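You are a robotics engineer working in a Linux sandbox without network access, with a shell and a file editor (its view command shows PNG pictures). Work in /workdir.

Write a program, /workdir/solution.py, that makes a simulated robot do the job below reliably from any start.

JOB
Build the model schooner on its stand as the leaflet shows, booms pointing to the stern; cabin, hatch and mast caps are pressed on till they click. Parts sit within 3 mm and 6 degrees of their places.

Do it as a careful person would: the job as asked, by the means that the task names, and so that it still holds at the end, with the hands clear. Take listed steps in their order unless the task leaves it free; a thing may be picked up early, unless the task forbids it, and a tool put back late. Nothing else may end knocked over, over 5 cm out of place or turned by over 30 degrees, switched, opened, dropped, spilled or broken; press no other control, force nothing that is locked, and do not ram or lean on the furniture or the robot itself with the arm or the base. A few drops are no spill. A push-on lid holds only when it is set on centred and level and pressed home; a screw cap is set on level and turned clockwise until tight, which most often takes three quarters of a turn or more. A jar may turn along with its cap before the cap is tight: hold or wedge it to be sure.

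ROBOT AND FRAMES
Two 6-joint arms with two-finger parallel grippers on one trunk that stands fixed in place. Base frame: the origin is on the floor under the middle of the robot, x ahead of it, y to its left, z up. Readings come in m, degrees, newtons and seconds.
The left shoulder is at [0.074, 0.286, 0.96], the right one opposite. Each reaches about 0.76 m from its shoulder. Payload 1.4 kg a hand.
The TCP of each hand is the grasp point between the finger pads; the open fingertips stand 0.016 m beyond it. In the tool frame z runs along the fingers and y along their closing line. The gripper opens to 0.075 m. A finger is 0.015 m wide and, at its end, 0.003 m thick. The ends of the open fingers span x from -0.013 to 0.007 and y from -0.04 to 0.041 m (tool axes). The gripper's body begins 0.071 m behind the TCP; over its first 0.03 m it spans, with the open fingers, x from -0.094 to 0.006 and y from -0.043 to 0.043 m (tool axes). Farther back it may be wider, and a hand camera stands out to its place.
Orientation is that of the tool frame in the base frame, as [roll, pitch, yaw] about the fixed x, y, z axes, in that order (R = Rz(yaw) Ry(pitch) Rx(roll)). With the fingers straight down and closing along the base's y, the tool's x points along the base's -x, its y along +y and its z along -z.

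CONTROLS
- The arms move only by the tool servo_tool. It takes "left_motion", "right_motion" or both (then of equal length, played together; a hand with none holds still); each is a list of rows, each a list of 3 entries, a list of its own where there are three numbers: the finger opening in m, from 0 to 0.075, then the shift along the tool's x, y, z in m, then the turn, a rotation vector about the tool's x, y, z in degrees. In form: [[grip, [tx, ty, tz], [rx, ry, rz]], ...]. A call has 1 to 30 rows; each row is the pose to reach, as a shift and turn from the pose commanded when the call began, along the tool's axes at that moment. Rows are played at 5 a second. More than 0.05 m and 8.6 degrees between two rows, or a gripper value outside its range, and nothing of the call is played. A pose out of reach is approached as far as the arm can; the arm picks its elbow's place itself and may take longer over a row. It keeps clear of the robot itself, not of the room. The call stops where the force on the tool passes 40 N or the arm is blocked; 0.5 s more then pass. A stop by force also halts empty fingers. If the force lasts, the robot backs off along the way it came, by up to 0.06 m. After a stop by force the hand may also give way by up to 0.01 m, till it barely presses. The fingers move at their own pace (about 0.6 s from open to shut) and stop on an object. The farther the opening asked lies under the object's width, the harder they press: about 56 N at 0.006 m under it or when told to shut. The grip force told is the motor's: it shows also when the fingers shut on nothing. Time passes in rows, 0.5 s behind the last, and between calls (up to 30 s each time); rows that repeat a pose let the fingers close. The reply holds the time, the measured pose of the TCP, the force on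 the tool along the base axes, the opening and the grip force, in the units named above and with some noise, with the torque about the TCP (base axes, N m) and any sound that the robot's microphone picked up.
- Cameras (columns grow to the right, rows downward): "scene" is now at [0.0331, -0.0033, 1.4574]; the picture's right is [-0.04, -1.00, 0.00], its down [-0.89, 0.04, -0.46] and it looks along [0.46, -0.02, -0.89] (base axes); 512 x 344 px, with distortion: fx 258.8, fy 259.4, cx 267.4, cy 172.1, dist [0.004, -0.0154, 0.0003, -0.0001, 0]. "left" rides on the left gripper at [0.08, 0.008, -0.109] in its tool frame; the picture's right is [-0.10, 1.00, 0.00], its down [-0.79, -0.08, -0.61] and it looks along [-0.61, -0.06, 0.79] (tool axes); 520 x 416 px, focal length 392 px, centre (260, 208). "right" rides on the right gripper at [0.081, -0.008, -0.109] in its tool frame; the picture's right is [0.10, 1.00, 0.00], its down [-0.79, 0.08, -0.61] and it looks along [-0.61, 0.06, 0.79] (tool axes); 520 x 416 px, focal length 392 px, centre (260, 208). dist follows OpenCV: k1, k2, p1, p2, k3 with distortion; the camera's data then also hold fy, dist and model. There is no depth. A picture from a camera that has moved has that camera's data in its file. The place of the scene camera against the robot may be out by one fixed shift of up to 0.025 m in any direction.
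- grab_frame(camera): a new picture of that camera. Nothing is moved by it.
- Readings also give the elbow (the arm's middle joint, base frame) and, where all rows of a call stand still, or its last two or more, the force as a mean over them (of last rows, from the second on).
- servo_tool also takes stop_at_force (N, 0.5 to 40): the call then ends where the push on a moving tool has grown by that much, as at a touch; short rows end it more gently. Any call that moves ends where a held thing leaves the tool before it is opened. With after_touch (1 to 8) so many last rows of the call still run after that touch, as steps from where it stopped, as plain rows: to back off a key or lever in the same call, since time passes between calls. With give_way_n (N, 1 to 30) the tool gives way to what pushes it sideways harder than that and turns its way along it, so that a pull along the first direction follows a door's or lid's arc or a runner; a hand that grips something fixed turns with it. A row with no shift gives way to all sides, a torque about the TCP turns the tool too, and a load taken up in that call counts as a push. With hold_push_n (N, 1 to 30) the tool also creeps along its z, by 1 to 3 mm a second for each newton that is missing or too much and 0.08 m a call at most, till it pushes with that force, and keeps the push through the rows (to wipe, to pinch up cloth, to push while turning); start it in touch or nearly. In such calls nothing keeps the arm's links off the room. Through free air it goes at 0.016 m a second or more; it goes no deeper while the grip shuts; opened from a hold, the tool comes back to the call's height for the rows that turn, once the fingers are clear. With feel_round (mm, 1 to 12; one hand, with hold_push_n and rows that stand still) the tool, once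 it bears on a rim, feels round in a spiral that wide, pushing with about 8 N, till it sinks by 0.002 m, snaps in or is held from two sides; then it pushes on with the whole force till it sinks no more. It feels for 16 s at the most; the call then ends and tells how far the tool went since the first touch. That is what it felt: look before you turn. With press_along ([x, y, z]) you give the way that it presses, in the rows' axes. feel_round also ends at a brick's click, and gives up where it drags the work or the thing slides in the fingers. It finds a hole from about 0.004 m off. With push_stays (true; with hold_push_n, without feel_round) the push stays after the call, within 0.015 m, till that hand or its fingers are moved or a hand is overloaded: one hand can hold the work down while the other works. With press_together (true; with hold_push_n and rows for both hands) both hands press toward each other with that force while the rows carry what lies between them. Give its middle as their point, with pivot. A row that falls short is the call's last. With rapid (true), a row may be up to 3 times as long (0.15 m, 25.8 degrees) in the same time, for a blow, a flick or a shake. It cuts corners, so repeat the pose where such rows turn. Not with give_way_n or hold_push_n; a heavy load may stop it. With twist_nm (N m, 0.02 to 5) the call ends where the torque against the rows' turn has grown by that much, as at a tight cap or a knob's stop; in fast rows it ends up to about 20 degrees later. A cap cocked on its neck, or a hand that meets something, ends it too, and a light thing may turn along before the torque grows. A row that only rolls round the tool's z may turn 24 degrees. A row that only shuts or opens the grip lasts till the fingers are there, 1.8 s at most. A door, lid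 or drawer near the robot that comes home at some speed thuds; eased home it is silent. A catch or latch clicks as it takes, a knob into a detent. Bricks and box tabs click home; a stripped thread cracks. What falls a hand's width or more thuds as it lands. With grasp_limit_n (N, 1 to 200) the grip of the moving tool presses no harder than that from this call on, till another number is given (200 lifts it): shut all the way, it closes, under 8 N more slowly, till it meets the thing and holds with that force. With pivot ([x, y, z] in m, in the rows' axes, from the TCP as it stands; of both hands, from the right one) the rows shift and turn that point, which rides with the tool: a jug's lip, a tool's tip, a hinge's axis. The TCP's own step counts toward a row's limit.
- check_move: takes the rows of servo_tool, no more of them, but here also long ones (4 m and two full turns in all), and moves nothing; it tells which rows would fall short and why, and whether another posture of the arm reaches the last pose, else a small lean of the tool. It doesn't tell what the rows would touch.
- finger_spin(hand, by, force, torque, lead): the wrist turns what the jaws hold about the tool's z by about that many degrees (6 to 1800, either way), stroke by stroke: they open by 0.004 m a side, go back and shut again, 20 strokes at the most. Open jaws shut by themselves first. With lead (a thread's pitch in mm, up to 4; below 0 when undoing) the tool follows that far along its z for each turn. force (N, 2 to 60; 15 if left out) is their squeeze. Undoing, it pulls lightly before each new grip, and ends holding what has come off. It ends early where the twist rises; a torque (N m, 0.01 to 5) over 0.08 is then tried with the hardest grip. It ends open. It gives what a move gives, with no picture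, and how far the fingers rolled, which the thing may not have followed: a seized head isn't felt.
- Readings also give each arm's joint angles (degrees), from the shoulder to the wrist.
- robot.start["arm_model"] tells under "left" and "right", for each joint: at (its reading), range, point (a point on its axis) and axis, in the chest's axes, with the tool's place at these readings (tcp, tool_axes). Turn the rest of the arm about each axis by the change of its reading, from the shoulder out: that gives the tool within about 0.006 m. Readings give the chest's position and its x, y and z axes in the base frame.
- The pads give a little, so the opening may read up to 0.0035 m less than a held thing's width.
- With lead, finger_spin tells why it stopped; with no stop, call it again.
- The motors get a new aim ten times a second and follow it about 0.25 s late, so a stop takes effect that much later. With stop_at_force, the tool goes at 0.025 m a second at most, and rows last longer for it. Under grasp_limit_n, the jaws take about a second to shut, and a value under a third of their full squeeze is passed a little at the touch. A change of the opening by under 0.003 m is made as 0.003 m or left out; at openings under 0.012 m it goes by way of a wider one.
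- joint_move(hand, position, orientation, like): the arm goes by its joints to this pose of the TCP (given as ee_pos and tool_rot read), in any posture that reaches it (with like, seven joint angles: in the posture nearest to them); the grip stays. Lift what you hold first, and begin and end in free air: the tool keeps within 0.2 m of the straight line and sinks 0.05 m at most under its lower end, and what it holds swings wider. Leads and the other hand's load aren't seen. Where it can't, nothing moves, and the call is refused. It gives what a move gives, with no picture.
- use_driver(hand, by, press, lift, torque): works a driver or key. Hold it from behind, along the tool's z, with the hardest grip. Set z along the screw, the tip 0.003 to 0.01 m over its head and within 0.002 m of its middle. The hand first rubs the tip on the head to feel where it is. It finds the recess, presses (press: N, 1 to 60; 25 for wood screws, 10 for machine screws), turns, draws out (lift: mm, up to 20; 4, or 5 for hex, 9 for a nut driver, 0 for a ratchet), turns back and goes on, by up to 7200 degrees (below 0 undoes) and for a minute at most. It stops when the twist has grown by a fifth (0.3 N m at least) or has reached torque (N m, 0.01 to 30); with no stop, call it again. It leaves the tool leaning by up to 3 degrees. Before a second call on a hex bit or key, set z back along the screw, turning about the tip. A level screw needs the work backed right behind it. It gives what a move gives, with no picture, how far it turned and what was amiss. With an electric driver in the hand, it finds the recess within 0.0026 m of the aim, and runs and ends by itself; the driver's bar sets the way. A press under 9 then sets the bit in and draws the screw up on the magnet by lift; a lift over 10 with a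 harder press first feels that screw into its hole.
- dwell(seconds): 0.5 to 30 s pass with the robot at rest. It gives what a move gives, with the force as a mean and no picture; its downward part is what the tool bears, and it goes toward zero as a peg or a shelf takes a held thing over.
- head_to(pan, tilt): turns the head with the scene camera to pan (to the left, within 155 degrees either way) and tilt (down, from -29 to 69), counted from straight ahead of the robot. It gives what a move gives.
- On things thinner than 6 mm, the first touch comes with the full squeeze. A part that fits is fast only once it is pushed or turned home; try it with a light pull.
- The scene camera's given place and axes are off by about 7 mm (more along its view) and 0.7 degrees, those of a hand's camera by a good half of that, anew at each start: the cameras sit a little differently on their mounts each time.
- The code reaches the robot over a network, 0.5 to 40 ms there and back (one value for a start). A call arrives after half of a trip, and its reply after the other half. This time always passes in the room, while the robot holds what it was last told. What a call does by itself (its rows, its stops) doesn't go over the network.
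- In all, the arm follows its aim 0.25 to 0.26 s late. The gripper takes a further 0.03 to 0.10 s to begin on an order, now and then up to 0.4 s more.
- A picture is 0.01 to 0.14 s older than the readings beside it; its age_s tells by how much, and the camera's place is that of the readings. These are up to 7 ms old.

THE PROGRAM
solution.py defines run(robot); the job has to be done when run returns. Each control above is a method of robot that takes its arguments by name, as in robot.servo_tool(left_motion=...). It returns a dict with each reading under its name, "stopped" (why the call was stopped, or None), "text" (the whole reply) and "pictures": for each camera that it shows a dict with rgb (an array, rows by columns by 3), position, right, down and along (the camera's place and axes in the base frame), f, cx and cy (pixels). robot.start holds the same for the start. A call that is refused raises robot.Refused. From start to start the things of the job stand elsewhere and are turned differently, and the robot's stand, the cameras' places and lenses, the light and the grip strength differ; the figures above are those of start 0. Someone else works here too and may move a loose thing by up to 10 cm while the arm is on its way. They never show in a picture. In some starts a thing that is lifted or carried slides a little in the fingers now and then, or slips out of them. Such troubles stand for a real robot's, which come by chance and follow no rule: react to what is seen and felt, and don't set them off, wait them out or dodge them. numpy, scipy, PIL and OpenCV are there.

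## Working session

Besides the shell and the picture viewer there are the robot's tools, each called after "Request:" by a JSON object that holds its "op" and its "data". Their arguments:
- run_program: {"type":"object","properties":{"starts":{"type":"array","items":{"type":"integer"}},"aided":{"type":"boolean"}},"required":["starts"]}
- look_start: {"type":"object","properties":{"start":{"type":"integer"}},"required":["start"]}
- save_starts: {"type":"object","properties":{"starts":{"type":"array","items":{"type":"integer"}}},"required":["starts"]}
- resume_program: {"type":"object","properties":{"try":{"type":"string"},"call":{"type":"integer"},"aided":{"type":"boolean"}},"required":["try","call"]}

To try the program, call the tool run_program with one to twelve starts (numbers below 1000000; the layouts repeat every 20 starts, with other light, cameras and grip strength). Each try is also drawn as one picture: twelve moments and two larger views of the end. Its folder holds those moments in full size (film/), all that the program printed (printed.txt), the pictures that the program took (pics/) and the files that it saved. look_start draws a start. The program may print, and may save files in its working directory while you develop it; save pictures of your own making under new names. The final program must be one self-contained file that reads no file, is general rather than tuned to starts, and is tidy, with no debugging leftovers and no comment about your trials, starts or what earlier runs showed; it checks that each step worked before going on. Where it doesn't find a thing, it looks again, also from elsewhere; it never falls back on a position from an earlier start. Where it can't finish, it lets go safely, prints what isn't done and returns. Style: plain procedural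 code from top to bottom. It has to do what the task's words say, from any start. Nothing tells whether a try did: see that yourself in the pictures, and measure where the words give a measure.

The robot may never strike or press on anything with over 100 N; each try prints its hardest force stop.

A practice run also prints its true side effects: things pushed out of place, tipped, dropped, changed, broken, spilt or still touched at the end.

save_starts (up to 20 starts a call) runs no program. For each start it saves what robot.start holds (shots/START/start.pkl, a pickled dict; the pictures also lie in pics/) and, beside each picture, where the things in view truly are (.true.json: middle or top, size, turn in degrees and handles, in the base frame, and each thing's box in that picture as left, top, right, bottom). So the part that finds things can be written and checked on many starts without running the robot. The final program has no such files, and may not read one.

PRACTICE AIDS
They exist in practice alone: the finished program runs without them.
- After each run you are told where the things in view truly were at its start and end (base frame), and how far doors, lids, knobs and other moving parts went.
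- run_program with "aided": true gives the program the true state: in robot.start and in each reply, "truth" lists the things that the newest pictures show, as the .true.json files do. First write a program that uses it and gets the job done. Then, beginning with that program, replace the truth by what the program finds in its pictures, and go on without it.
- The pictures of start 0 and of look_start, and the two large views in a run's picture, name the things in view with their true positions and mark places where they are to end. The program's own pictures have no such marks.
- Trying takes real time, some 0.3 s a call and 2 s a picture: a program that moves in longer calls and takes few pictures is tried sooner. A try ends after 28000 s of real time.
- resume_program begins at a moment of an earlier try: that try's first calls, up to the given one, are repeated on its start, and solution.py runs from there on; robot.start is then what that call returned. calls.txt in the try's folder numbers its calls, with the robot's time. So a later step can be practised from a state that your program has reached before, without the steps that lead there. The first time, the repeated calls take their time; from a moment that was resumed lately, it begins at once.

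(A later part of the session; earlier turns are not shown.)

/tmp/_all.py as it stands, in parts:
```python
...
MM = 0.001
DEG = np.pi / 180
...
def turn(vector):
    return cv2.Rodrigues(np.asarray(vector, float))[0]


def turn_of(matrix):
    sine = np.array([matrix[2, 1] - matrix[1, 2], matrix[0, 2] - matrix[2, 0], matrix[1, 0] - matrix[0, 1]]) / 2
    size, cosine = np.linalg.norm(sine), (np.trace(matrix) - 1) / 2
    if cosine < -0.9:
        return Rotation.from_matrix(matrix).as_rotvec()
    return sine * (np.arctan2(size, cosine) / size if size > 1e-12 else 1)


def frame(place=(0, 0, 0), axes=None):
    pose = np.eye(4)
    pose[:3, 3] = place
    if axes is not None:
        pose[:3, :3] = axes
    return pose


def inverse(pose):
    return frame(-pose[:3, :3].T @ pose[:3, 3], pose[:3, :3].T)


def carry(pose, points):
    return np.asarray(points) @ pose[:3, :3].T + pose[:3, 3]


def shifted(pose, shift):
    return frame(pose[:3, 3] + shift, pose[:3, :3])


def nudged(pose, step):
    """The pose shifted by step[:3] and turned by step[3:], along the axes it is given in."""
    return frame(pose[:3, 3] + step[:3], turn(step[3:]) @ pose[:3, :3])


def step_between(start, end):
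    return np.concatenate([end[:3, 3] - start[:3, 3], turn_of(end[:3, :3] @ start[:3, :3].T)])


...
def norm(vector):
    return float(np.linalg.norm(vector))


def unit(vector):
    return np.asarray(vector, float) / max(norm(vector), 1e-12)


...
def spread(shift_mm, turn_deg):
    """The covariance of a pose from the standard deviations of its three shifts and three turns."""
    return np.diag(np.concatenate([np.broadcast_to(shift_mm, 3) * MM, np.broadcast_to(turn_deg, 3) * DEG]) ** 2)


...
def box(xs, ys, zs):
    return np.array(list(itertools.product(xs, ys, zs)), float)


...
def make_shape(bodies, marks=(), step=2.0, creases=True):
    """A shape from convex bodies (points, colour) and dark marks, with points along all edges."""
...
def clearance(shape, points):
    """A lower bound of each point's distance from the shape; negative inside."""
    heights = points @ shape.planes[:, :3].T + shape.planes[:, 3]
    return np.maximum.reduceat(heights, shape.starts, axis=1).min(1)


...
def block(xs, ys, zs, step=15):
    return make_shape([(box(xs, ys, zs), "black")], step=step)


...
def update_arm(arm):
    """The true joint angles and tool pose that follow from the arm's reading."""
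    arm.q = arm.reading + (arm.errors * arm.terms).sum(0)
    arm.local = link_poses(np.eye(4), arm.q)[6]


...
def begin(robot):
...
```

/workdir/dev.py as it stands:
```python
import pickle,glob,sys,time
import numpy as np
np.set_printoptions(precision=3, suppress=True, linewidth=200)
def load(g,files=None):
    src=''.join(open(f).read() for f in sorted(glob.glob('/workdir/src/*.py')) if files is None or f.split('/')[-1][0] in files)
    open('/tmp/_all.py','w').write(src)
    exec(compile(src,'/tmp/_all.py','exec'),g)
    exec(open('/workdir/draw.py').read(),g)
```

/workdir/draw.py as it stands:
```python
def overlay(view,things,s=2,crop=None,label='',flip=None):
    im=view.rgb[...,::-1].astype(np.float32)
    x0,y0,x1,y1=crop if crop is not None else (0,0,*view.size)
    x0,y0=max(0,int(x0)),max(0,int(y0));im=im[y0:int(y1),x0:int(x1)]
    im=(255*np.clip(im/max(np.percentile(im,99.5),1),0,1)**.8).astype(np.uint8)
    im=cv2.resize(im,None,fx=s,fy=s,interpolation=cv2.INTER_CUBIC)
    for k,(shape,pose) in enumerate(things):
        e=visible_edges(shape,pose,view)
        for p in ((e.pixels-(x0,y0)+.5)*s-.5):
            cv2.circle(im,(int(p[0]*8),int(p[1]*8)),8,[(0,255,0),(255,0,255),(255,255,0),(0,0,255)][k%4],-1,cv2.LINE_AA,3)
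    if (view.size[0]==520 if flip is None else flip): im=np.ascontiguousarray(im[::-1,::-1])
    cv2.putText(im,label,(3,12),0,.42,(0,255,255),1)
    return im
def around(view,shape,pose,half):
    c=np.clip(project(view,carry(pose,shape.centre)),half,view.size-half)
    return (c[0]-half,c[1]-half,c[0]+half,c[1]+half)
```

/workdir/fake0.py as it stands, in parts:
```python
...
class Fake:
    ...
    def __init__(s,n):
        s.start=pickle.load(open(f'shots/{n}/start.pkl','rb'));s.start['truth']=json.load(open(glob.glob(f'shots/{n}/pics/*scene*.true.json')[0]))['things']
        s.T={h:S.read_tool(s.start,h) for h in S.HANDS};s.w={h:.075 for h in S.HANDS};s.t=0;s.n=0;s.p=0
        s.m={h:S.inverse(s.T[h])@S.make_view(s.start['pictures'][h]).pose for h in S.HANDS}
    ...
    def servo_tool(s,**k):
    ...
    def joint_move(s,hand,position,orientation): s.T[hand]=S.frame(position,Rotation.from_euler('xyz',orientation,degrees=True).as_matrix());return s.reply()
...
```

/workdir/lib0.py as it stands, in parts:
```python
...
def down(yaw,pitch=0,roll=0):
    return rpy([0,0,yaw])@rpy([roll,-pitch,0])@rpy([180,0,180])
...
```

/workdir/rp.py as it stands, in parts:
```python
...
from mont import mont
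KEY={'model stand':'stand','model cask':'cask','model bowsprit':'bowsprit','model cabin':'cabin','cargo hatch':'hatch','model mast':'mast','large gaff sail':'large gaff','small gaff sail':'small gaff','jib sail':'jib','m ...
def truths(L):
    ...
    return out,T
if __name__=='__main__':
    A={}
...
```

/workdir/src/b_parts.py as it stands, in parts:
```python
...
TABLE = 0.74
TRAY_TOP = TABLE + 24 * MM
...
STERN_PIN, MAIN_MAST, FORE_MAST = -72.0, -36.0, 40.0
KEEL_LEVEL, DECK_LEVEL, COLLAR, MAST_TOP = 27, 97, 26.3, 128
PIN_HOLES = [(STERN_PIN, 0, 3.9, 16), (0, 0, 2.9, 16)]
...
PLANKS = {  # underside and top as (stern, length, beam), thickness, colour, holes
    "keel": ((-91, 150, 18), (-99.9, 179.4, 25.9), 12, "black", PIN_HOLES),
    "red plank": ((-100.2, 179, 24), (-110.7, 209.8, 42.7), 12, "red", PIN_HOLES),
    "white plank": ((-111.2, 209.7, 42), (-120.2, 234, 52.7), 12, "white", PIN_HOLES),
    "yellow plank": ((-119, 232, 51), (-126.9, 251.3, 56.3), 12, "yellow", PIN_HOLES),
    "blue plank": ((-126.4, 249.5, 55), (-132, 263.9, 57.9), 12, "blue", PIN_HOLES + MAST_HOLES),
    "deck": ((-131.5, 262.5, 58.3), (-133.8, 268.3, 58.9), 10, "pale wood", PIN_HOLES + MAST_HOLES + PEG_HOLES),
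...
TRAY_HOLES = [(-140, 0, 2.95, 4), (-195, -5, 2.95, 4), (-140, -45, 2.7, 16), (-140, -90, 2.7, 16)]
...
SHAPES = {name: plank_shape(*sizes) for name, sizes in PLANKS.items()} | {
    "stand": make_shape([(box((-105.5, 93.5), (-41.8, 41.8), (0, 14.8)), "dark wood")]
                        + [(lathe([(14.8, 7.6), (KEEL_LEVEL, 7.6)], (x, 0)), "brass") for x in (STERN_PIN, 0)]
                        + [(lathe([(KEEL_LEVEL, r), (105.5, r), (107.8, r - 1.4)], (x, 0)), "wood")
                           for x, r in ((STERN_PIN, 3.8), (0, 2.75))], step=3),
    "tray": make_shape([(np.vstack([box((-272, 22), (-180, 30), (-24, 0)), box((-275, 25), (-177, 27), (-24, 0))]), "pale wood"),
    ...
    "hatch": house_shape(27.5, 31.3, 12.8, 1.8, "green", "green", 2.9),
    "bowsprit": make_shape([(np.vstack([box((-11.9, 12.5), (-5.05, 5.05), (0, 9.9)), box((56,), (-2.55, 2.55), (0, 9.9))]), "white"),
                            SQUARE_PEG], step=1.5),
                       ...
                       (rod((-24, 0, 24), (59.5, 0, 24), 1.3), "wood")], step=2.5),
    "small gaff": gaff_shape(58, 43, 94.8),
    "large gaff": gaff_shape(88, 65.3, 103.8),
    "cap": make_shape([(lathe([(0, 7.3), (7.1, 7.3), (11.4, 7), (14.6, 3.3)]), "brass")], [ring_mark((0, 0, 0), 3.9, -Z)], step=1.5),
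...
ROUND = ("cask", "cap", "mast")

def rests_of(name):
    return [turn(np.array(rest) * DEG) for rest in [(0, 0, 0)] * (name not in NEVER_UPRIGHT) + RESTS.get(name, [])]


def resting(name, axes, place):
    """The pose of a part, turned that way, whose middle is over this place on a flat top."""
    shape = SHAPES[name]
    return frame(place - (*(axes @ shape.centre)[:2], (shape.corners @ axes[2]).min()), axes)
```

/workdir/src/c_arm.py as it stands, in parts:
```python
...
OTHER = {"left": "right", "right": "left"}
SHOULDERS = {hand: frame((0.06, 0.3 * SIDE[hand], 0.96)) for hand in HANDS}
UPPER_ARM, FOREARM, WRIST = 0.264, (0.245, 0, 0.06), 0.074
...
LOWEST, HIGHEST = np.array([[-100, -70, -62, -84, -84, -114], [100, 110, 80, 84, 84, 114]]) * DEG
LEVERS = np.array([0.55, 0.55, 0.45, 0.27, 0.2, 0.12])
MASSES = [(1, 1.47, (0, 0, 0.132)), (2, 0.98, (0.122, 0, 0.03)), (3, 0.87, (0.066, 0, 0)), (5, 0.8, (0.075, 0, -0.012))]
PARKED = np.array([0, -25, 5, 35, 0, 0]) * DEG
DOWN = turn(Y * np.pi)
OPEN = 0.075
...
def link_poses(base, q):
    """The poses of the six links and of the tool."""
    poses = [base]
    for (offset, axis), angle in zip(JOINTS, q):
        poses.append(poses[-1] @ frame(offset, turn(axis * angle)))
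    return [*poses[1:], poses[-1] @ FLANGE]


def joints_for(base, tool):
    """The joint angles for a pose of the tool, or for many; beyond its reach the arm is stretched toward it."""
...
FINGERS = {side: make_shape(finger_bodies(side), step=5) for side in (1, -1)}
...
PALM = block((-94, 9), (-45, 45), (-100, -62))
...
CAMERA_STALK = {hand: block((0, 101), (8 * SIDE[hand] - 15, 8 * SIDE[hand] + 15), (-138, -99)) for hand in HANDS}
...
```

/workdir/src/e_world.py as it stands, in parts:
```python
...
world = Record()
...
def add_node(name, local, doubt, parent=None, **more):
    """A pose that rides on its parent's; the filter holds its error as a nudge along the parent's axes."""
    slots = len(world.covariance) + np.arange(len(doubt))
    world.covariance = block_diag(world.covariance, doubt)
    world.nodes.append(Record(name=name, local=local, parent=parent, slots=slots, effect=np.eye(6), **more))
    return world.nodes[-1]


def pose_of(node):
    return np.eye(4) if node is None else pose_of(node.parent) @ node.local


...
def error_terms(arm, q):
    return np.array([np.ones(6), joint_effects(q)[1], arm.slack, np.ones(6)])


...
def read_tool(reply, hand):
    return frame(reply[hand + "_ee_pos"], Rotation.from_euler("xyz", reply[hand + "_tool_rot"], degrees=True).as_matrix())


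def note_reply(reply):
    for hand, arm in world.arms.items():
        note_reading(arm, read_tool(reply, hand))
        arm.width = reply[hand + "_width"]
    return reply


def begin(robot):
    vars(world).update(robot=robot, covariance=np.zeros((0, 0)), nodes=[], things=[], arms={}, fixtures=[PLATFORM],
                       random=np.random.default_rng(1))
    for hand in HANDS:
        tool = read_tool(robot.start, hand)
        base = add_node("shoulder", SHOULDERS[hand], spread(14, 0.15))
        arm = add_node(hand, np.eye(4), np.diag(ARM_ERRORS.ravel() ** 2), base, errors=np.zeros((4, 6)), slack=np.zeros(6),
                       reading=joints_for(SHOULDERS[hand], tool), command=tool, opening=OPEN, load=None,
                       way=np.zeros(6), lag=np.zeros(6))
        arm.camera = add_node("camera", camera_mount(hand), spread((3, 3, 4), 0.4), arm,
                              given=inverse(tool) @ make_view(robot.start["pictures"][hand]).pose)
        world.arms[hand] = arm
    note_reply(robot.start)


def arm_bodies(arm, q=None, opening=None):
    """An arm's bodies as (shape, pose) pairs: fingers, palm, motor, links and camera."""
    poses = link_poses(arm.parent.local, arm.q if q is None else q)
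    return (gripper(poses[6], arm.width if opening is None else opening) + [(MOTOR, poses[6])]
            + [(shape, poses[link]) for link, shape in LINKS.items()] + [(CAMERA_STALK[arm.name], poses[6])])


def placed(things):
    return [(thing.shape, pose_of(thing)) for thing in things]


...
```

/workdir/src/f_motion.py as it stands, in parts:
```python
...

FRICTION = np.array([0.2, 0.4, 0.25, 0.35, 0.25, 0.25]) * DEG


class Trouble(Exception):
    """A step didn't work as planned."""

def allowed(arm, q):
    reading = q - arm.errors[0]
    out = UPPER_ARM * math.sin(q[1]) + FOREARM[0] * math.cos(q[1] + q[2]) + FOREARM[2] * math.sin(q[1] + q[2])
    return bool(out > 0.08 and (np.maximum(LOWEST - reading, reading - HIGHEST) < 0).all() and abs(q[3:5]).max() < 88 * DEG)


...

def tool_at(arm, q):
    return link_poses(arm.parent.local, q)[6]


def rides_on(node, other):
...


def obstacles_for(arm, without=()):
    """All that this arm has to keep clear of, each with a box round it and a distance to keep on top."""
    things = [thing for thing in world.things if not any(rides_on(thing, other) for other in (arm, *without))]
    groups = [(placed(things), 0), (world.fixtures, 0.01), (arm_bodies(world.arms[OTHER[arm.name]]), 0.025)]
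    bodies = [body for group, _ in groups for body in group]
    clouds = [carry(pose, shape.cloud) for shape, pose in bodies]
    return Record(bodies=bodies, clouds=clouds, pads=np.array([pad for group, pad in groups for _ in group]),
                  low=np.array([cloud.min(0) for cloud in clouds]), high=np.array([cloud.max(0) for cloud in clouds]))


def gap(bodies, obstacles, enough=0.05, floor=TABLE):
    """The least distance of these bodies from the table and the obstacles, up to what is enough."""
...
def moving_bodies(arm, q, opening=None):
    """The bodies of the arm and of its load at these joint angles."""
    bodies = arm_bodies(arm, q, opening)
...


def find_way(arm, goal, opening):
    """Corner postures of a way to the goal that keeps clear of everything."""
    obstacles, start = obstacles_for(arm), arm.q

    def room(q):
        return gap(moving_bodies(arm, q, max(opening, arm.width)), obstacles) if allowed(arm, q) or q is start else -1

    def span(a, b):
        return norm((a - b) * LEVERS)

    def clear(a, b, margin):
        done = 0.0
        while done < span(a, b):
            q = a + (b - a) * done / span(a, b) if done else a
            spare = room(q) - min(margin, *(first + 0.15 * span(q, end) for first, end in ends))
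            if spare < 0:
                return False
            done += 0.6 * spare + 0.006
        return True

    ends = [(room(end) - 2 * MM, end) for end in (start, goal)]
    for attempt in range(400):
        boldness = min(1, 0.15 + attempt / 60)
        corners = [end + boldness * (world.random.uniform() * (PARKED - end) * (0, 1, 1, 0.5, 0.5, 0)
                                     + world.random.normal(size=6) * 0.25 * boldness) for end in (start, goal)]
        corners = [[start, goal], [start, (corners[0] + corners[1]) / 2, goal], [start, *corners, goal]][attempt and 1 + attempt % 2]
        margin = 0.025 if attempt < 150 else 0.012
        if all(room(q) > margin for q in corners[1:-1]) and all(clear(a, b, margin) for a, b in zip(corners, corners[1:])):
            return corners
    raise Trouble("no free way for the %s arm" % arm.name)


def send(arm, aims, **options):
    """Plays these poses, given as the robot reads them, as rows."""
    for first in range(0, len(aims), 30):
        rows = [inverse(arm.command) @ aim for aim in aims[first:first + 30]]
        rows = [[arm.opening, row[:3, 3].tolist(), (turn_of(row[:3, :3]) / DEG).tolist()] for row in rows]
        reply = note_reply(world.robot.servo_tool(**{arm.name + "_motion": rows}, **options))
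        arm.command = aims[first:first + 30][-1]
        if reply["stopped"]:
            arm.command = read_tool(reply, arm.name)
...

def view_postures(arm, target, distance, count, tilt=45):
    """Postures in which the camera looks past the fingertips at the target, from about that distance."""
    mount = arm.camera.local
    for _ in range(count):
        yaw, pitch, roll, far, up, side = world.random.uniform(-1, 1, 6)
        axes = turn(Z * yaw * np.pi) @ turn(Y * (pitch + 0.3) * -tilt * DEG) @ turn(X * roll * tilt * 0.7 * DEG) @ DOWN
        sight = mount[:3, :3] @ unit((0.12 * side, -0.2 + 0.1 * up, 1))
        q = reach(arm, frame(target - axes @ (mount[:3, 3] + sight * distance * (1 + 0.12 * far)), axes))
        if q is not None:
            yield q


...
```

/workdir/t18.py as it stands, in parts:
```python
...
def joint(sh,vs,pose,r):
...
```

```bash
cd /workdir && python - <<'E'
p='src/f_motion.py';s=open(p).read()
a=s.index('def allowed');b=s.index('def tool_at')
s=s[:a]+'''def leeway(arm, q):
    """How far each joint is from its limit; the wrist also has to stay ahead of the shoulder."""
    reading, upper, lower = q - arm.errors[0], q[..., 1:2], q[..., 1:2] + q[..., 2:3]
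    out = UPPER_ARM * np.sin(upper) + FOREARM[0] * np.cos(lower) + FOREARM[2] * np.sin(lower)
    return np.where(out > 0.08, np.minimum(reading - LOWEST, HIGHEST - reading), -1)


def reach(arm, tool):
    """The joint angles for this pose of the tool, or None."""
    q = joints_for(arm.parent.local, tool)
    return q if leeway(arm, q).min() > 0 else None


def joints_or_trouble(arm, tool):
    q = reach(arm, tool)
    if q is None:
        raise Trouble("out of the %s arm's reach" % arm.name)
    return q


'''+s[b:]
s=s.replace('''def obstacles_for(arm, without=()):
    """All that this arm has to keep clear of, each with a box round it and a distance to keep on top."""
    things = [thing for thing in world.things if not any(rides_on(thing, other) for other in (arm, *without))]
    groups = [(placed(things), 0), (world.fixtures, 0.01), (arm_bodies(world.arms[OTHER[arm.name]]), 0.025)]
    bodies''','''def other_arm(arm):
    return world.arms[OTHER[arm.name]]


def obstacles_for(arm, without=(), other_at=None):
    """All that this arm has to keep clear of, with the other arm where it is or in the given posture."""
    things = [thing for thing in world.things if not any(rides_on(thing, other) for other in (arm, *without))]
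    return boxed([(placed(things), 0), (world.fixtures, 0.01), (arm_bodies(other_arm(arm), other_at), 0.025)])


def boxed(groups):
    """Obstacles from groups of bodies, each group with a distance to keep on top."""
    bodies''')
a=s.index('def find_way');b=s.index('def view_postures')
s=s[:a]+'''def find_way(arm, goal, opening):
    """Corner postures of a way to the goal that keeps clear of everything."""
    obstacles, start = obstacles_for(arm), arm.q

    def room(q):
        if q is not start and leeway(arm, q).min() < min(0, leeway(arm, start).min()):
            return -1
        return gap(moving_bodies(arm, q, max(opening, arm.width)), obstacles, floor=TABLE + 0.015)

    def span(a, b):
        return norm((a - b) * LEVERS)

    def clear(a, b, margin):
        done = 0.0
        while done < span(a, b):
            q = a + (b - a) * done / span(a, b) if done else a
            spare = room(q) - min(margin, *(first + 0.15 * span(q, end) for first, end in ends))
            if spare < 0:
                return False
            done += 0.6 * spare + 0.006
        return True

    ends = [(room(end) - 2 * MM, end) for end in (start, goal)]
    for attempt in range(400):
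        boldness = min(1, 0.15 + attempt / 60)
        corners = [end + boldness * (world.random.uniform() * (PARKED - end) * (0, 1, 1, 0.5, 0.5, 0)
                                     + world.random.normal(size=6) * 0.25 * boldness) for end in (start, goal)]
        corners = [[start, goal], [start, (corners[0] + corners[1]) / 2, goal], [start, *corners, goal]][attempt and 1 + attempt % 2]
        margin = 0.025 if attempt < 150 else 0.012
        if all(room(q) > margin for q in corners[1:-1]) and all(clear(a, b, margin) for a, b in zip(corners, corners[1:])):
            return corners
    raise Trouble("no free way for the %s arm" % arm.name)


def send(arm, aims, **options):
    """Plays these poses, given as the robot reads them, as rows."""
    for first in range(0, len(aims), 30):
        rows = [inverse(arm.command) @ aim for aim in aims[first:first + 30]]
        rows = [[arm.opening, row[:3, 3].tolist(), (turn_of(row[:3, :3]) / DEG).tolist()] for row in rows]
        reply = note_reply(world.robot.servo_tool(**{arm.name + "_motion": rows}, **options))
        arm.command = aims[first:first + 30][-1]
        if reply["stopped"] or "hold_push_n" in options:
            arm.command, arm.synced = read_tool(reply, arm.name), False
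            break
    return reply


def play(arm, path, **options):
    """Follows a path of true joint angles; the aim leads each joint by what its friction takes in that direction."""
    aims, last = [], arm.q
    for q in path:
        arm.forward = np.where(abs(q - last) > 0.02 * DEG, q > last, arm.forward)
        reading, last = q - (arm.errors * error_terms(arm, q)).sum(0), q
        aims.append(link_poses(SHOULDERS[arm.name], reading + np.where(arm.forward, *arm.leads))[6])
    reply = send(arm, aims, **options)
    if reply["stopped"]:
        raise Trouble("the %s arm was stopped: %s" % (arm.name, reply["stopped"]))
    return reply


def note_leads(arm):
    """Learns from a slow move through free air how far the aim has to lead each joint."""
    leads = np.clip(joints_for(SHOULDERS[arm.name], arm.command) - arm.reading, -2.5 * DEG, 2.5 * DEG)
    arm.leads = np.where([arm.forward, ~arm.forward], leads, arm.leads)


def sync(arm):
    """Makes the robot's commanded pose known again, by a move of the joints to where the arm is."""
    aim = link_poses(SHOULDERS[arm.name], np.clip(arm.reading, LOWEST, HIGHEST))[6]
    angles = Rotation.from_matrix(aim[:3, :3]).as_euler("xyz", degrees=True)
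    note_reply(world.robot.joint_move(hand=arm.name, position=aim[:3, 3].tolist(), orientation=angles.tolist()))
    arm.command, arm.synced = aim, True


def travel(arm, goal):
    """Goes to a posture by a free way; the other arm is parked if it is in the way."""
    if not arm.synced:
        sync(arm)
    other = boxed([(arm_bodies(other_arm(arm)), 0.025)])
    if goal is not PARKED and min(gap(moving_bodies(arm, q), other, floor=0) for q in np.linspace(goal, arm.q, 5)[:-1]) < 0.012:
        park(other_arm(arm))
    corners, path = find_way(arm, goal, arm.opening), []
    for a, b in zip(corners, corners[1:]):
        tools = [tool_at(arm, q) for q in np.linspace(a, b, 6)]
        steps = [step_between(one, two) for one, two in zip(tools, tools[1:])]
        count = math.ceil(5 * max(max(norm(step[:3]) / 0.035, norm(step[3:]) / (6 * DEG)) for step in steps) + 1e-6)
        path += [*np.linspace(a, b, count + 1)[1:], b]
    arm.leads = (arm.leads + np.outer((1, -1), FRICTION)) / 2
    play(arm, path)
    if norm((arm.q - goal) * LEVERS) > 0.025:
        arm.synced = False
        raise Trouble("the %s arm didn't get where it was sent" % arm.name)


def park(arm):
    if abs(arm.q - PARKED).max() > 5 * DEG:
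        travel(arm, PARKED)


def glide(arm, goal, pace=0.01, free=True):
    """Moves the tool straight to the goal, by that far a row; free means that it touches nothing."""
    start = pose_of(arm)
    step = step_between(start, goal)
    count = math.ceil(max(norm(step[:3]) / pace, norm(step[3:]) / (4 * DEG), 1))
    play(arm, [joints_or_trouble(arm, nudged(start, step * min(1, k / count))) for k in range(1, count + 2)])
    if free:
        note_leads(arm)


def run_in(arm, goal, back):
    """Comes to the goal from a little way back, so that each joint always runs in from the same side."""
    q = joints_or_trouble(arm, goal)
    run = joints_for(arm.parent.local, shifted(goal, back)) - q
    run = np.maximum(abs(run), RUN_UP) * np.where(run > -0.02 * DEG, 1, -1)
    run *= min(1, *((leeway(arm, q) + 3 * DEG) / abs(run)), 5 * DEG / abs(run).max())
    play(arm, [q + run * share for share in (0.7, 1, 1, 0.6, 0.3, 0.1, 0, 0)])
    note_leads(arm)


def set_opening(arm, opening):
    arm.opening = opening
    return send(arm, [arm.command] * 2)


'''+s[b:]
s=s.replace('''FRICTION = np.array([0.2, 0.4, 0.25, 0.35, 0.25, 0.25]) * DEG
''','''RUN_UP = np.array([0.5, 0.7, 0.7, 0.9, 0.9, 0.9]) * DEG
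''').replace("arm_bodies(world.arms[OTHER[arm.name]])","arm_bodies(other_arm(arm))")
open(p,'w').write(s)
p='src/c_arm.py';s=open(p).read()
s=s.replace("PARKED = ","FRICTION = np.array([0.2, 0.5, 0.3, 0.33, 0.3, 0.3]) * DEG\nPARKED = ")
open(p,'w').write(s)
p='src/e_world.py';s=open(p).read()
s=s.replace('''base = add_node("shoulder", SHOULDERS[hand], spread(14, 0.15))''','''base = add_node("shoulder", shifted(SHOULDERS[hand], (-0.013, 0, 0.004)), spread(14, 0.15))''')
s=s.replace('''                       way=np.zeros(6), lag=np.zeros(6))
''','''                       synced=False, forward=np.ones(6, bool), leads=np.outer((1, -1), FRICTION))
        arm.errors[0, 3] = -4 * DEG
''')
open(p,'w').write(s)
E
cat > src/h_plan.py <<'E'
# ---------------------------------------------------------------- planning grips and the stations on a part's way

def plank_grips(name):
    """Planks are gripped across their top edges, best near the middle."""
    (_, (stern, length, beam), thickness, _, _) = PLANKS[name]
    return [(Y, beam * width, (stern + along * length, 0, thickness - 0.5), (span * length, 0, 0), cost)
            for along, span, width, cost in ((0.46, 0.13, 1, 0), (0.22, 0.06, 0.97, 1.5), (0.68, 0.05, 0.96, 1.5), (0.08, 0.06, 0.85, 3))]


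def sleeve_grips():
    return [(turn(Z * angle * DEG) @ Y, 13.7, (0, 0, 42), (0, 0, 34), abs(angle) / 40) for angle in (0, -25, 25, -45, 45)]


GRIPS = {name: plank_grips(name) for name in PLANKS} | {  # closing axis, width, middle and half sizes of the gripped patch, cost
    "stand": [(turn(Z * angle * DEG) @ Y, 5.5, (0, 0, 65), (0, 0, 38), abs(angle) / 100) for angle in range(-75, 91, 15)],
    "cabin": [(Y, 33.5, (0, 0, 10), (10, 0, 7.8), 0), (X, 37.8, (0, 0, 10), (0, 10, 7.8), 0.1), (Z, 17.8, (0, 0, 8.9), (15, 14, 0), 0.3)],
    "hatch": [(Y, 31.3, (0, 0, 7), (9, 0, 5.8), 0), (X, 27.5, (0, 0, 7), (0, 9, 5.8), 0), (Z, 12.8, (0, 0, 6.4), (12, 13, 0), 0.3)],
    "bowsprit": [(Y, 10.1, (0, 0, 5), (12, 0, 5), 0), (Y, 9.5, (34, 0, 5), (18, 0, 5), 1), (Z, 9.9, (31, 0, 5), (24, 3, 0), 0.5),
                 (X, 68, (22, 0, 5), (0, 3, 5), 1.5)],
    "cask": [(Y, 13.7, (0, 0, 8.5), (0, 0, 5), 0)],
    "helm": [(Y, 10.8, (0, 0, 8), (5.4, 0, 8), 0), (X, 14, (-1.6, 0, 9), (0, 5, 7), 0.6)],
    "mast": [(Y, 7.5, (0, 0, 85), (0, 0, 40), 0)],
    "jib": [(Y, 10.8, (0, 0, 13), (5.4, 0, 12), 0), (X, 10.8, (0, 0, 12), (0, 5.4, 11), 0.2), (Y, 2.2, (-4, 0, 52), (20, 0, 18), 0.5)],
    "small gaff": sleeve_grips(), "large gaff": sleeve_grips(),
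    "cap": [(Y, 14.6, (0, 0, 6), (0, 0, 5.5), 0)],
}
GRIP_SETS = {}
ROOMY, SLACK, HOVER, TRANSFER = 0.008, 0.008, 0.015, 3.0


def spins_of(name):
    """The turns about its own axis that leave a part looking the same."""
    count = 24 if name in ROUND else 2 if name in ("cabin", "hatch") else 1
    return np.array([frame(axes=turn(Z * 2 * np.pi * k / count)) for k in range(count)])


def grips_of(name):
    """Many poses of the tool on a part, each with its width, the lines that the pads align, and a cost."""
    if name not in GRIP_SETS:
        random, rows = np.random.default_rng(2), []
        for axis, width, middle, halves, cost in GRIPS[name]:
            patch = box(*(np.linspace(m - h, m + h, int(1.4 * h) + 1) for m, h in zip(middle, halves))) * MM
            first, family = unit(np.cross(axis, (0.3, 0.5, 0.8))), []
            for _ in range(int(2600 / len(GRIPS[name]) ** 0.6)):
                along, across = turn(axis * random.uniform(0, 2 * np.pi)) @ first, axis * random.choice((-1, 1))
                axes = np.column_stack([np.cross(across, along), across, along])
                pose = frame(random.choice(patch) - axes @ (random.uniform(-3, 4), 0, random.uniform(3, 13)) * MM, axes)
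                x, _, z = carry(inverse(pose), patch).T / MM
                touch = np.clip([(16 - z) / 5, (z + 11) / 4, (7 - x) / 2, (x + 5 + 0.3 * (16 - z)) / 2], 0, 1).prod(0) + 1e-9
                family.append((pose, touch.sum(), touch @ patch / touch.sum()))
            enough = 0.7 * max(amount for _, amount, _ in family)
            for pose, amount, contact in family:
                arm_length = np.cross(contact - SHAPES[name].centre * (name in PLANKS, 0, 1), axis)
                if amount > 0.15 * enough:
                    rows.append((pose, width * MM, np.array(halves) > 0,
                                 cost + 3 * max(0, 1 - amount / enough) ** 2 + norm(arm_length * (1, 1, 1)) / 0.08))
        GRIP_SETS[name] = Record(**dict(zip(("poses", "widths", "lines", "costs"), map(np.array, zip(*rows)))))
    return GRIP_SETS[name]


def station(local, parent=None, depth=0.0, cost=0.0, final=False):
    """A place for a part: on a flat top, or that deep in or on something."""
    return Record(local=local, parent=parent, depth=depth, cost=cost, final=final)


def strain(arm, tools):
    """A cost for coming near the joints' limits."""
    spare = leeway(arm, joints_for(arm.parent.local, tools))
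    return np.where(spare.min(-1) > DEG, (np.maximum(0, 1 - spare / (20 * DEG)) ** 2).sum(-1), np.inf)


def rough_costs(arm, tools, widths, depth):
    """The cost of each tool pose from the arm's reach and the table alone."""
    up, costs = tools[..., 2, :], np.full(tools.shape[:-2], np.inf)
    fingers = (up[..., :3] @ FINGERS[1].corners.T).min(-1), (up[..., :3] @ FINGERS[-1].corners.T).min(-1)
    fingers = np.minimum(*fingers) - abs(up[..., 1]) * (widths + SLACK) / 2 + up[..., 3] - TABLE
    bodies = (up[..., :3] @ np.vstack([PALM.corners, CAMERA_STALK[arm.name].corners]).T).min(-1) + up[..., 3] - TABLE
    free = (fingers > 1.8 * MM) & (bodies > 5 * MM)
    raised = tools[free] + np.outer((0, 0, depth + HOVER if depth else 0.004, 0), (0, 0, 0, 1))
    costs[free] = (np.maximum(strain(arm, tools[free]), strain(arm, raised)) + 0.3 * (1 + up[..., 2][free])
                   + np.maximum(0, 1 - fingers[free] / 0.004) ** 2 + np.maximum(0, 1 - bodies[free] / 0.02) ** 2)
    return costs


def room_at(arm, tool, opening, obstacles, enough=ROOMY):
    q = reach(arm, tool)
    return -1 if q is None else gap(arm_bodies(arm, q, opening), obstacles, enough, floor=0)


def examine(arm, shape, pose, tool, width, depth, obstacles):
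    """Whether a grip is free at a station: a cost, and the way out for the empty hand."""
    itself, opening = boxed([([(shape, pose)], 0)]), min(OPEN, width + SLACK)
    if room_at(arm, tool, min(OPEN, width + 0.003), itself, 0.001) < 0.001:
        return None
    room = room_at(arm, tool, opening, obstacles)
    for height in np.arange(depth + HOVER, 0, -0.03) if depth else ():
        room = room if room < MM else min(room, room_at(arm, shifted(tool, Z * height), width, obstacles))
    for way in (-tool[:3, 2], unit(Z - tool[:3, 2]), Z) if room >= MM else ():
        least = room
        for length in np.arange(0.012, 0.13, 0.012):
            out = shifted(tool, way * length)
            own = room_at(arm, out, opening, itself, 0.012)
            least = min(least, room_at(arm, out, opening, obstacles), ROOMY if own > 1.5 * MM else -1)
            if least < MM:
                break
            if length > 0.03 and own >= 0.012:
                return Record(cost=2.5 * (1 - least / ROOMY) ** 2, out=way * length)
    return None


def cheapest_route(costs, stations, legs):
    """The cheapest chain of up to that many transfers from the first station to a final one."""
    values, tables = np.array([0 if each.final else np.inf for each in stations]), []
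    for _ in range(legs):
        arrivals = costs + (values + [each.cost for each in stations])[:, None]
        arrivals[0] = np.inf
        totals = costs + arrivals.min(0) + TRANSFER
        tables.append((totals.argmin(1), arrivals))
        values = np.where([each.final for each in stations], 0, totals.min(1))
    route, here = [], 0
    for choices, arrivals in tables[::-1]:
        if np.isfinite(values[0]) and not stations[here].final:
            route.append((here, choices[here], arrivals[:, choices[here]].argmin()))
            here = route[-1][2]
    return values[0], route


def plan_route(thing, stations, legs, worst=np.inf):
    """The first transfer of the best route over these stations, or None. Grips are checked only as they are chosen."""
    grips, spins, arms = grips_of(thing.name), spins_of(thing.name), list(world.arms.values())
    if thing.parent in arms:
        grips = Record(**{key: np.concatenate([[value], getattr(grips, key)]) for key, value in
                          dict(poses=inverse(thing.local), widths=thing.width, lines=grips.lines[0], costs=0).items()})
    poses = np.array([pose_of(each.parent) @ each.local @ spins for each in stations])
    costs = np.array([[np.hstack([rough_costs(arm, pose @ grips.poses, grips.widths, each.depth) + grips.costs / 2 for arm in arms])
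                       for pose in spun] for spun, each in zip(poses, stations)])
    checked = {}
    if thing.parent in arms:
        costs[0] = np.inf
        costs[0, 0, arms.index(thing.parent) * len(grips.poses)] = 0
        checked[0, 0, arms.index(thing.parent) * len(grips.poses)] = None
    obstacles = [obstacles_for(arm, [thing], PARKED) for arm in arms]
    least = costs.min(1)
    for _ in range(2500):
        value, route = cheapest_route(least, stations, legs)
        if not value < worst:
            return None
        keys = [(n, costs[n, :, column].argmin(), column) for start, column, end in route for n in (start, end)]
        if all(key in checked for key in keys):
            hand, index = divmod(keys[0][2], len(grips.poses))
            return Record(arm=arms[hand], grip=grips.poses[index], width=grips.widths[index], lines=grips.lines[index], value=value,
                          spins=[spins[key[1]] for key in keys[:2]], start=checked[keys[0]], to=stations[route[0][2]], legs=len(route))
        for n, spin, column in set(keys) - set(checked):
            hand, index = divmod(column, len(grips.poses))
            pose, grip = poses[n, spin], grips.poses[index]
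            found = checked[n, spin, column] = examine(arms[hand], thing.shape, pose, pose @ grip, grips.widths[index], stations[n].depth, obstacles[hand])
            costs[n, spin, column] += found.cost if found else np.inf
            if not found or found.cost > 0.5:
                alike = abs((grips.poses - grip)[:, :3] * (1, 1, 1, 25)).max((1, 2)) < 0.17
                costs[n, spin, hand * len(alike) + np.flatnonzero(alike)] += 0.1
            least[n] = costs[n].min(0)
    return None
E
```

```text
(no output)
```

```bash
cd /workdir && python - <<'E'
p='src/b_parts.py';s=open(p).read()
s=s.replace('''

def rests_of''','''SEATS = {  # part, what it sits on, where on that, how far it slides on or in, and the step of the leaflet
    name: (name, "stand", (0, 0, KEEL_LEVEL + 12 * k), PIN_TOP - KEEL_LEVEL - 12 * k, 2 + k) for k, name in enumerate(PLANKS)} | {
    "cabin": ("cabin", "deck", (STERN_PIN, 0, 10), 11, 8), "hatch": ("hatch", "deck", (0, 0, 10), 11, 8),
    "helm": ("helm", "deck", (-114.5, 0, 10), 9, 9), "bowsprit": ("bowsprit", "deck", (112, 0, 10), 9, 9),
    "port cask": ("cask", "deck", (66, 12, 10), 9, 9), "starboard cask": ("cask", "deck", (66, -12, 10), 9, 9),
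    "main mast": ("mast", "deck", (MAIN_MAST, 0, 10), 21, 10), "foremast": ("mast", "deck", (FORE_MAST, 0, 10), 21, 10),
    "large gaff": ("large gaff", "main mast", (0, 0, COLLAR), MAST_TOP - COLLAR, 11),
    "small gaff": ("small gaff", "foremast", (0, 0, COLLAR), MAST_TOP - COLLAR, 11), "jib": ("jib", "deck", (91, 0, 10), 9, 11),
    "main cap": ("cap", "main mast", (0, 0, MAST_TOP - 10), 10, 12), "fore cap": ("cap", "foremast", (0, 0, MAST_TOP - 10), 10, 12)}
CLICKING = ("cabin", "hatch", "cap")
TRAY_SEATS = [("mast", (0, 0), 21), ("mast", (0, -55), 21), ("jib", (0, -120), 9), ("small gaff", (-65, -160), 27)]


def rests_of''').replace("KEEL_LEVEL, DECK_LEVEL, COLLAR, MAST_TOP = 27, 97, 26.3, 128","KEEL_LEVEL, PIN_TOP, COLLAR, MAST_TOP = 27, 107.8, 26.3, 128").replace("(107.8, r - 1.4)","(PIN_TOP, r - 1.4)")
open(p,'w').write(s)
E
cat >> src/h_plan.py <<'E'


HULL = make_shape([(np.vstack([box((-134, 100), (-42, 42), (0, 100)), box((168,), (-3, 3), (0, 100))]), "black")], step=6)


def named(name):
    return [thing for thing in world.things if thing.name == name]


def is_loose(thing):
    return thing.name not in ("tray", "leaflet") and not any(thing is part for part in world.fitted.values())


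def apart(one, two, enough):
    """The distance between two (shape, pose) pairs, up to what is enough."""
    return gap([one], boxed([([two], 0)]), enough, floor=0)


def in_the_yard(name, pose, site):
    """Whether a thing lying there is in the way of the ship, or too near it to be picked up."""
    margin = 0.014 if name in PLANKS else 0.04
    return apart((SHAPES[name], pose), (SHAPES["stand"] if name in ("keel", "red plank") else HULL, site), margin) < margin


def free_stations(thing, count, final=False):
    """Places on the table and on the tray, clear of other things, where the part can be put down."""
    tray, shape, found = named("tray")[0], thing.shape, []
    others = [other for other in world.things if other is not thing and other is not tray]
    obstacles, tray_body = boxed([(placed(others), 0), (world.fixtures, 0.03)]), placed([tray])[0]
    pits = carry(tray_body[1], np.array([(*hole[:2], 0) for hole in TRAY_HOLES + [(-65, -70)] + [seat[1] for seat in TRAY_SEATS]]) * MM)
    rests = [rest for rest in rests_of(thing.name) if thing.name != "cask" or rest[2, 2] < 0.9]
    for _ in range(40 * count):
        x, y, yaw = world.random.uniform((0.2, -0.55, 0), (0.56, 0.5, 2 * np.pi))
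        pose = resting(thing.name, turn(Z * yaw) @ rests[len(found) % len(rests)], np.array([x, y, TABLE]))
        points = carry(pose, shape.cloud)
        if (points[:, :2] @ world.table[:, :2].T + world.table[:, 2]).max() > 0 or in_the_yard(thing.name, pose, world.site):
            continue
        if clearance(tray.shape, carry(inverse(tray_body[1]), points * (1, 1, 0) + Z * (TABLE + 0.012))).max() < -0.008:
            pose = shifted(pose, Z * (TRAY_TOP - TABLE))
            room = np.linalg.norm(points[:, None, :2] - pits[:, :2], axis=2).min() + 0.008
        else:
            room = apart((shape, pose), tray_body, 0.05)
        room = min(room, gap([(shape, pose)], obstacles, 0.05, floor=0))
        if room > (0.016 if thing.name in PLANKS else 0.025):
            found.append(station(pose, cost=max(0, 1 - room / 0.05) * 2, final=final))
            if len(found) == count:
                break
    return found


def seat_stations(seat):
    """The seat, and for a part that can sit there turned wrongly, those ways as stations on its way."""
    name, base, place, depth, _ = SEATS[seat]
    turns = (0, 90, 180, 270) if name in ("helm", "bowsprit", "jib") else (0, -50, 50) if "gaff" in name else (0,)
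    stations = [station(frame(np.array(place) * MM, turn(Z * angle * DEG)), world.fitted[base], depth * MM, 1.5 * (angle != 0), angle == 0)
                for angle in turns]
    around = boxed([(placed(part for key, part in world.fitted.items() if key not in (base, seat)), 0)])
    return [each for each in stations if each.final or gap([(SHAPES[name], shifted(pose_of(each), Z * 0.003))], around, 0.003) >= 0.003]


def route_to(thing, stations):
    """The first transfer toward a final one of these stations: straight there if that is easy, else by way of others."""
    start = [station(pose_of(thing), depth=thing.depth)]
    direct = plan_route(thing, start + [each for each in stations if each.final], 1)
    if direct and direct.value < 2.2 * TRANSFER:
        return direct
    for count in (24, 80):
        roundabout = plan_route(thing, start + stations + free_stations(thing, count), 3, direct.value - 1 if direct else np.inf)
        if roundabout or direct:
            return roundabout or direct
E
sed -i 's/poses = np.array(\[pose_of(each.parent) @ each.local @ spins for each in stations\])/poses = np.array([pose_of(each) @ spins for each in stations])/' src/h_plan.py
cat > oracle.py <<'E'
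import dev;dev.load(globals());from dev import *
import json,os
KEY={'model stand':'stand','model cask':'cask','model bowsprit':'bowsprit','model cabin':'cabin','cargo hatch':'hatch','model mast':'mast','large gaff sail':'large gaff','small gaff sail':'small gaff','jib sail':'jib','model helm':'helm','black keel':'keel','red hull plank':'red plank','white hull plank':'white plank','yellow hull plank':'yellow plank','blue hull plank':'blue plank','model deck':'deck','mast cap':'cap'}
def layout(n):
    if not os.path.exists('v/layouts.pkl'):
        A={k:{} for k in range(20)}
        def add(k,ts):
            for t in ts or []:
                if t['name'] in KEY and not any(u['name']==t['name'] and (norm(np.subtract(u['centre'],t['centre']))<.03 or KEY[t['name']] not in ROUND) for u in A[k].values()): A[k][len(A[k])]=t
        for k in range(20):
            for f in glob.glob(f'shots/{k}/pics/*.true.json'): add(k,json.load(open(f))['things'])
        for d in sorted(glob.glob('runs/01*/log.pkl')):
            for l in pickle.load(open(d,'rb'))[:60]: add(int(d.split('start')[1].split('/')[0])%20,l['reply'].get('truth'))
        pickle.dump({k:list(v.values()) for k,v in A.items()},open('v/layouts.pkl','wb'))
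    return pickle.load(open('v/layouts.pkl','rb'))[n]
def true_pose(t):
    k=KEY[t['name']];sh=SHAPES[k];R=turn(Z*t['yaw']*DEG);ti=t['tilt']
    if ti>3: R=R@(turn(Y*ti*DEG) if k in('cask',) or k=='bowsprit' and ti<20 else turn(-Y*ti*DEG) if k=='helm' else turn(X*ti*DEG))
    P=frame(t['centre']-R@sh.centre,R)
    if k=='bowsprit' and ti<20: P=shifted(P,Z*(TABLE-carry(P,sh.corners)[:,2].min()))
    if k in PLANKS or k=='stand': P[2,3]=TABLE
    return P
def setup(n):
    begin(Record(start=pickle.load(open(f'shots/{n}/start.pkl','rb'))));T=layout(n);world.fitted={}
    for a in world.arms.values(): a.reading=PARKED-a.errors[0];update_arm(a)
    def add(k,P,d=0): world.things.append(add_node(k,P,spread(1,1),shape=SHAPES[k],depth=d))
    m=sorted([t for t in T if t['name']=='model mast'],key=lambda t:-t['centre'][1])[0]
    tray=frame([*m['centre'][:2],TRAY_TOP],turn(Z*(m['yaw']+90)*DEG));add('tray',tray)
    for k,p,d in TRAY_SEATS: add(k,tray@frame(np.array([*p,0])*MM,turn(-Z*np.pi/2)),d*MM)
    for t in T:
        if KEY[t['name']] not in('mast','jib','small gaff'): add(KEY[t['name']],true_pose(t))
    world.table=ConvexHull(np.vstack([carry(p,s.corners)[:,:2] for s,p in placed(world.things)])).equations
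    world.fixtures.append((block((0,900),(0,50),(740,1400),40),frame(Y*max(.46,max(carry(p,s.corners)[:,1].max() for s,p in placed(world.things))+.02))))
    world.fitted['stand']=named('stand')[0]
if __name__=='__main__':
    for n in range(20):
        setup(n);print(n,len(world.things),[k for k in SHAPES if len(named(k))<1+(k in ROUND) and k!='leaflet'])
    for n in GRIPS:
        t=time.time();g=grips_of(n);print(n,len(g.poses),np.percentile(g.costs,[0,10,50,90]),round(time.time()-t,1))
E
python oracle.py
```

```text
0 17 ['cabin', 'hatch', 'cap']
1 19 ['cap']
2 18 ['hatch', 'cap']
3 18 ['hatch', 'cap']
4 19 ['cap']
5 20 ['cap']
6 18 ['hatch', 'cap']
7 19 ['cap']
8 18 ['hatch', 'cap']
9 20 ['cap']
10 19 ['cap']
11 20 ['cap']
12 17 ['white plank', 'hatch', 'cap']
13 17 ['white plank', 'hatch', 'cap']
14 18 ['hatch', 'cap']
15 17 ['cabin', 'hatch', 'cap']
16 18 ['hatch', 'cap']
17 18 ['white plank', 'cap']
18 18 ['cask', 'cap']
19 18 ['hatch', 'cap']
keel 4512 [0.069 0.277 2.164 4.219] 0.4
red plank 4508 [0.069 0.308 2.323 4.446] 0.4
white plank 4506 [0.069 0.33  2.428 4.572] 0.4
yellow plank 4508 [0.069 0.339 2.483 4.657] 0.4
blue plank 4507 [0.069 0.345 2.528 4.734] 0.4
deck 4508 [0.056 0.34  2.538 4.76 ] 0.4
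stand 7004 [0.003 0.403 0.929 1.683] 0.6
cabin 3911 [0.004 0.06  0.423 1.612] 0.4
hatch 3937 [0.    0.022 0.395 1.602] 0.4
bowsprit 4450 [0.037 0.202 1.506 2.223] 0.4
cask 2600 [0.037 0.047 0.059 0.452] 0.2
helm 3371 [0.001 0.028 0.643 1.656] 0.3
mast 2597 [0.005 0.148 0.617 1.34 ] 0.2
jib 3933 [0.421 0.531 0.779 1.968] 0.4
small gaff 4933 [0.002 0.386 1.233 2.003] 0.4
large gaff 4933 [0.    0.422 1.23  2.007] 0.5
cap 2600 [0.    0.007 0.021 0.506] 0.2
```

```bash
cd /workdir && cat > t21.py <<'E'
from oracle import *
def run_layout(n,site,verbose=True):
    setup(n);world.site=site;out=[];tot=0;t0=time.time()
    for k in ('cabin','hatch','cap','cap','white plank','cask'):
        if len(named(k))<1+(k in ROUND):
            th=add_node(k,frame((0,0,0)),spread(1,1),shape=SHAPES[k],depth=0);world.things.append(th)
            c=[s for s in free_stations(th,40) if s.local[2,2]>.99 and (s.local[2,3]>.76 or k!='cap')] 
            th.local=c[0].local if c else frame((.6,.25,TABLE),turn(Z*2.8))
    world.fitted['stand'].local=site
    for th in world.things:
        if is_loose(th) and not th.depth and in_the_yard(th.name,pose_of(th),site):
            f=free_stations(th,1)
            if f: th.local=f[0].local
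            else: th.local=shifted(th.local,[-.15,0,0]);out.append('NOROOM '+th.name)
    for seat,(name,*_) in SEATS.items():
        th=[t for t in named(name) if is_loose(t)][0];vals=[]
        for leg in range(4):
            p=route_to(th,seat_stations(seat))
            if not p: break
            vals.append(p.arm.name[0]+'%.0f'%(p.value-3*p.legs))
            th.parent,th.local,th.depth=p.to.parent,p.to.local,p.to.depth
            if p.to.final: break
        s=seat_stations(seat)[0];th.parent,th.local=s.parent,s.local;world.fitted[seat]=th
        out.append(seat.split()[0][:4]+(seat.split()[-1][:2] if 'ma' in seat or 'cap' in seat else '')+':'+''.join(vals)+('' if p else 'FAIL'))
    print(n,round(time.time()-t0),*out,flush=True)
if __name__=='__main__':
    x,y,yaw=map(float,sys.argv[1:4])
    for n in map(int,sys.argv[4:]): run_layout(n,frame((x,y,TABLE),turn(Z*yaw*DEG)))
E
export OMP_NUM_THREADS=1 OPENBLAS_NUM_THREADS=1; (timeout 500 python t21.py .46 0 -90 0 3 7 > /tmp/o1 2>&1 &) ; timeout 500 python t21.py .40 0 -90 0 3 7; sleep 5; cat /tmp/o1
```

```text
0 73 NOROOM red plank NOROOM yellow plank keel:l1 red:FAIL whit:l2l1 yell:FAIL blue:l2 deck:FAIL cabi:r2 hatc:l2 helm:l7l3 bows:FAIL port:r5r2r2 star:l1 mainma:r0 forefo:r0 larg:r2 smalga:r3 jib:FAIL mainca:r2 foreca:r2
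3 115 NOROOM red plank keel:l1 red:FAIL whit:FAIL yell:l5 blue:l2 deck:l6l2 cabi:r2 hatc:l2 helm:l7l7l3 bows:r3 port:l3l2 star:r2 mainma:l0 forefo:r0 larg:r3 smalga:r2 jib:FAIL mainca:FAIL foreca:FAIL
7 76 keel:r1 red:FAIL whit:FAIL yell:l1 blue:l2 deck:l6l2 cabi:l1 hatc:FAIL helm:l8l7l3 bows:r3 port:l3l2 star:r1 mainma:r0 forefo:r0 larg:r2 smalga:r2 jib:r1 mainca:r2 foreca:FAIL
0 85 NOROOM yellow plank keel:r1 red:r1 whit:l2r1 yell:FAIL blue:l3 deck:FAIL cabi:r2 hatc:l2 helm:l8l3 bows:FAIL port:l5l2l2 star:l1 mainma:r0 forefo:r0 larg:r2 smalga:r3 jib:FAIL mainca:r3 foreca:FAIL
3 62 keel:r1 red:l1 whit:FAIL yell:l3r1 blue:l2 deck:l6l2 cabi:l2 hatc:r2 helm:r9l7l3 bows:FAIL port:l2 star:r1 mainma:r0 forefo:r0 larg:l2 smalga:r2 jib:FAIL mainca:l3 foreca:FAIL
7 32 keel:l1 red:FAIL whit:FAIL yell:l2 blue:l3 deck:l6l2 cabi:l1 hatc:FAIL helm:l9l3 bows:r3 port:r2 star:r1 mainma:r0 forefo:r0 larg:r2 smalga:r2 jib:r1 mainca:r3 foreca:r2
```

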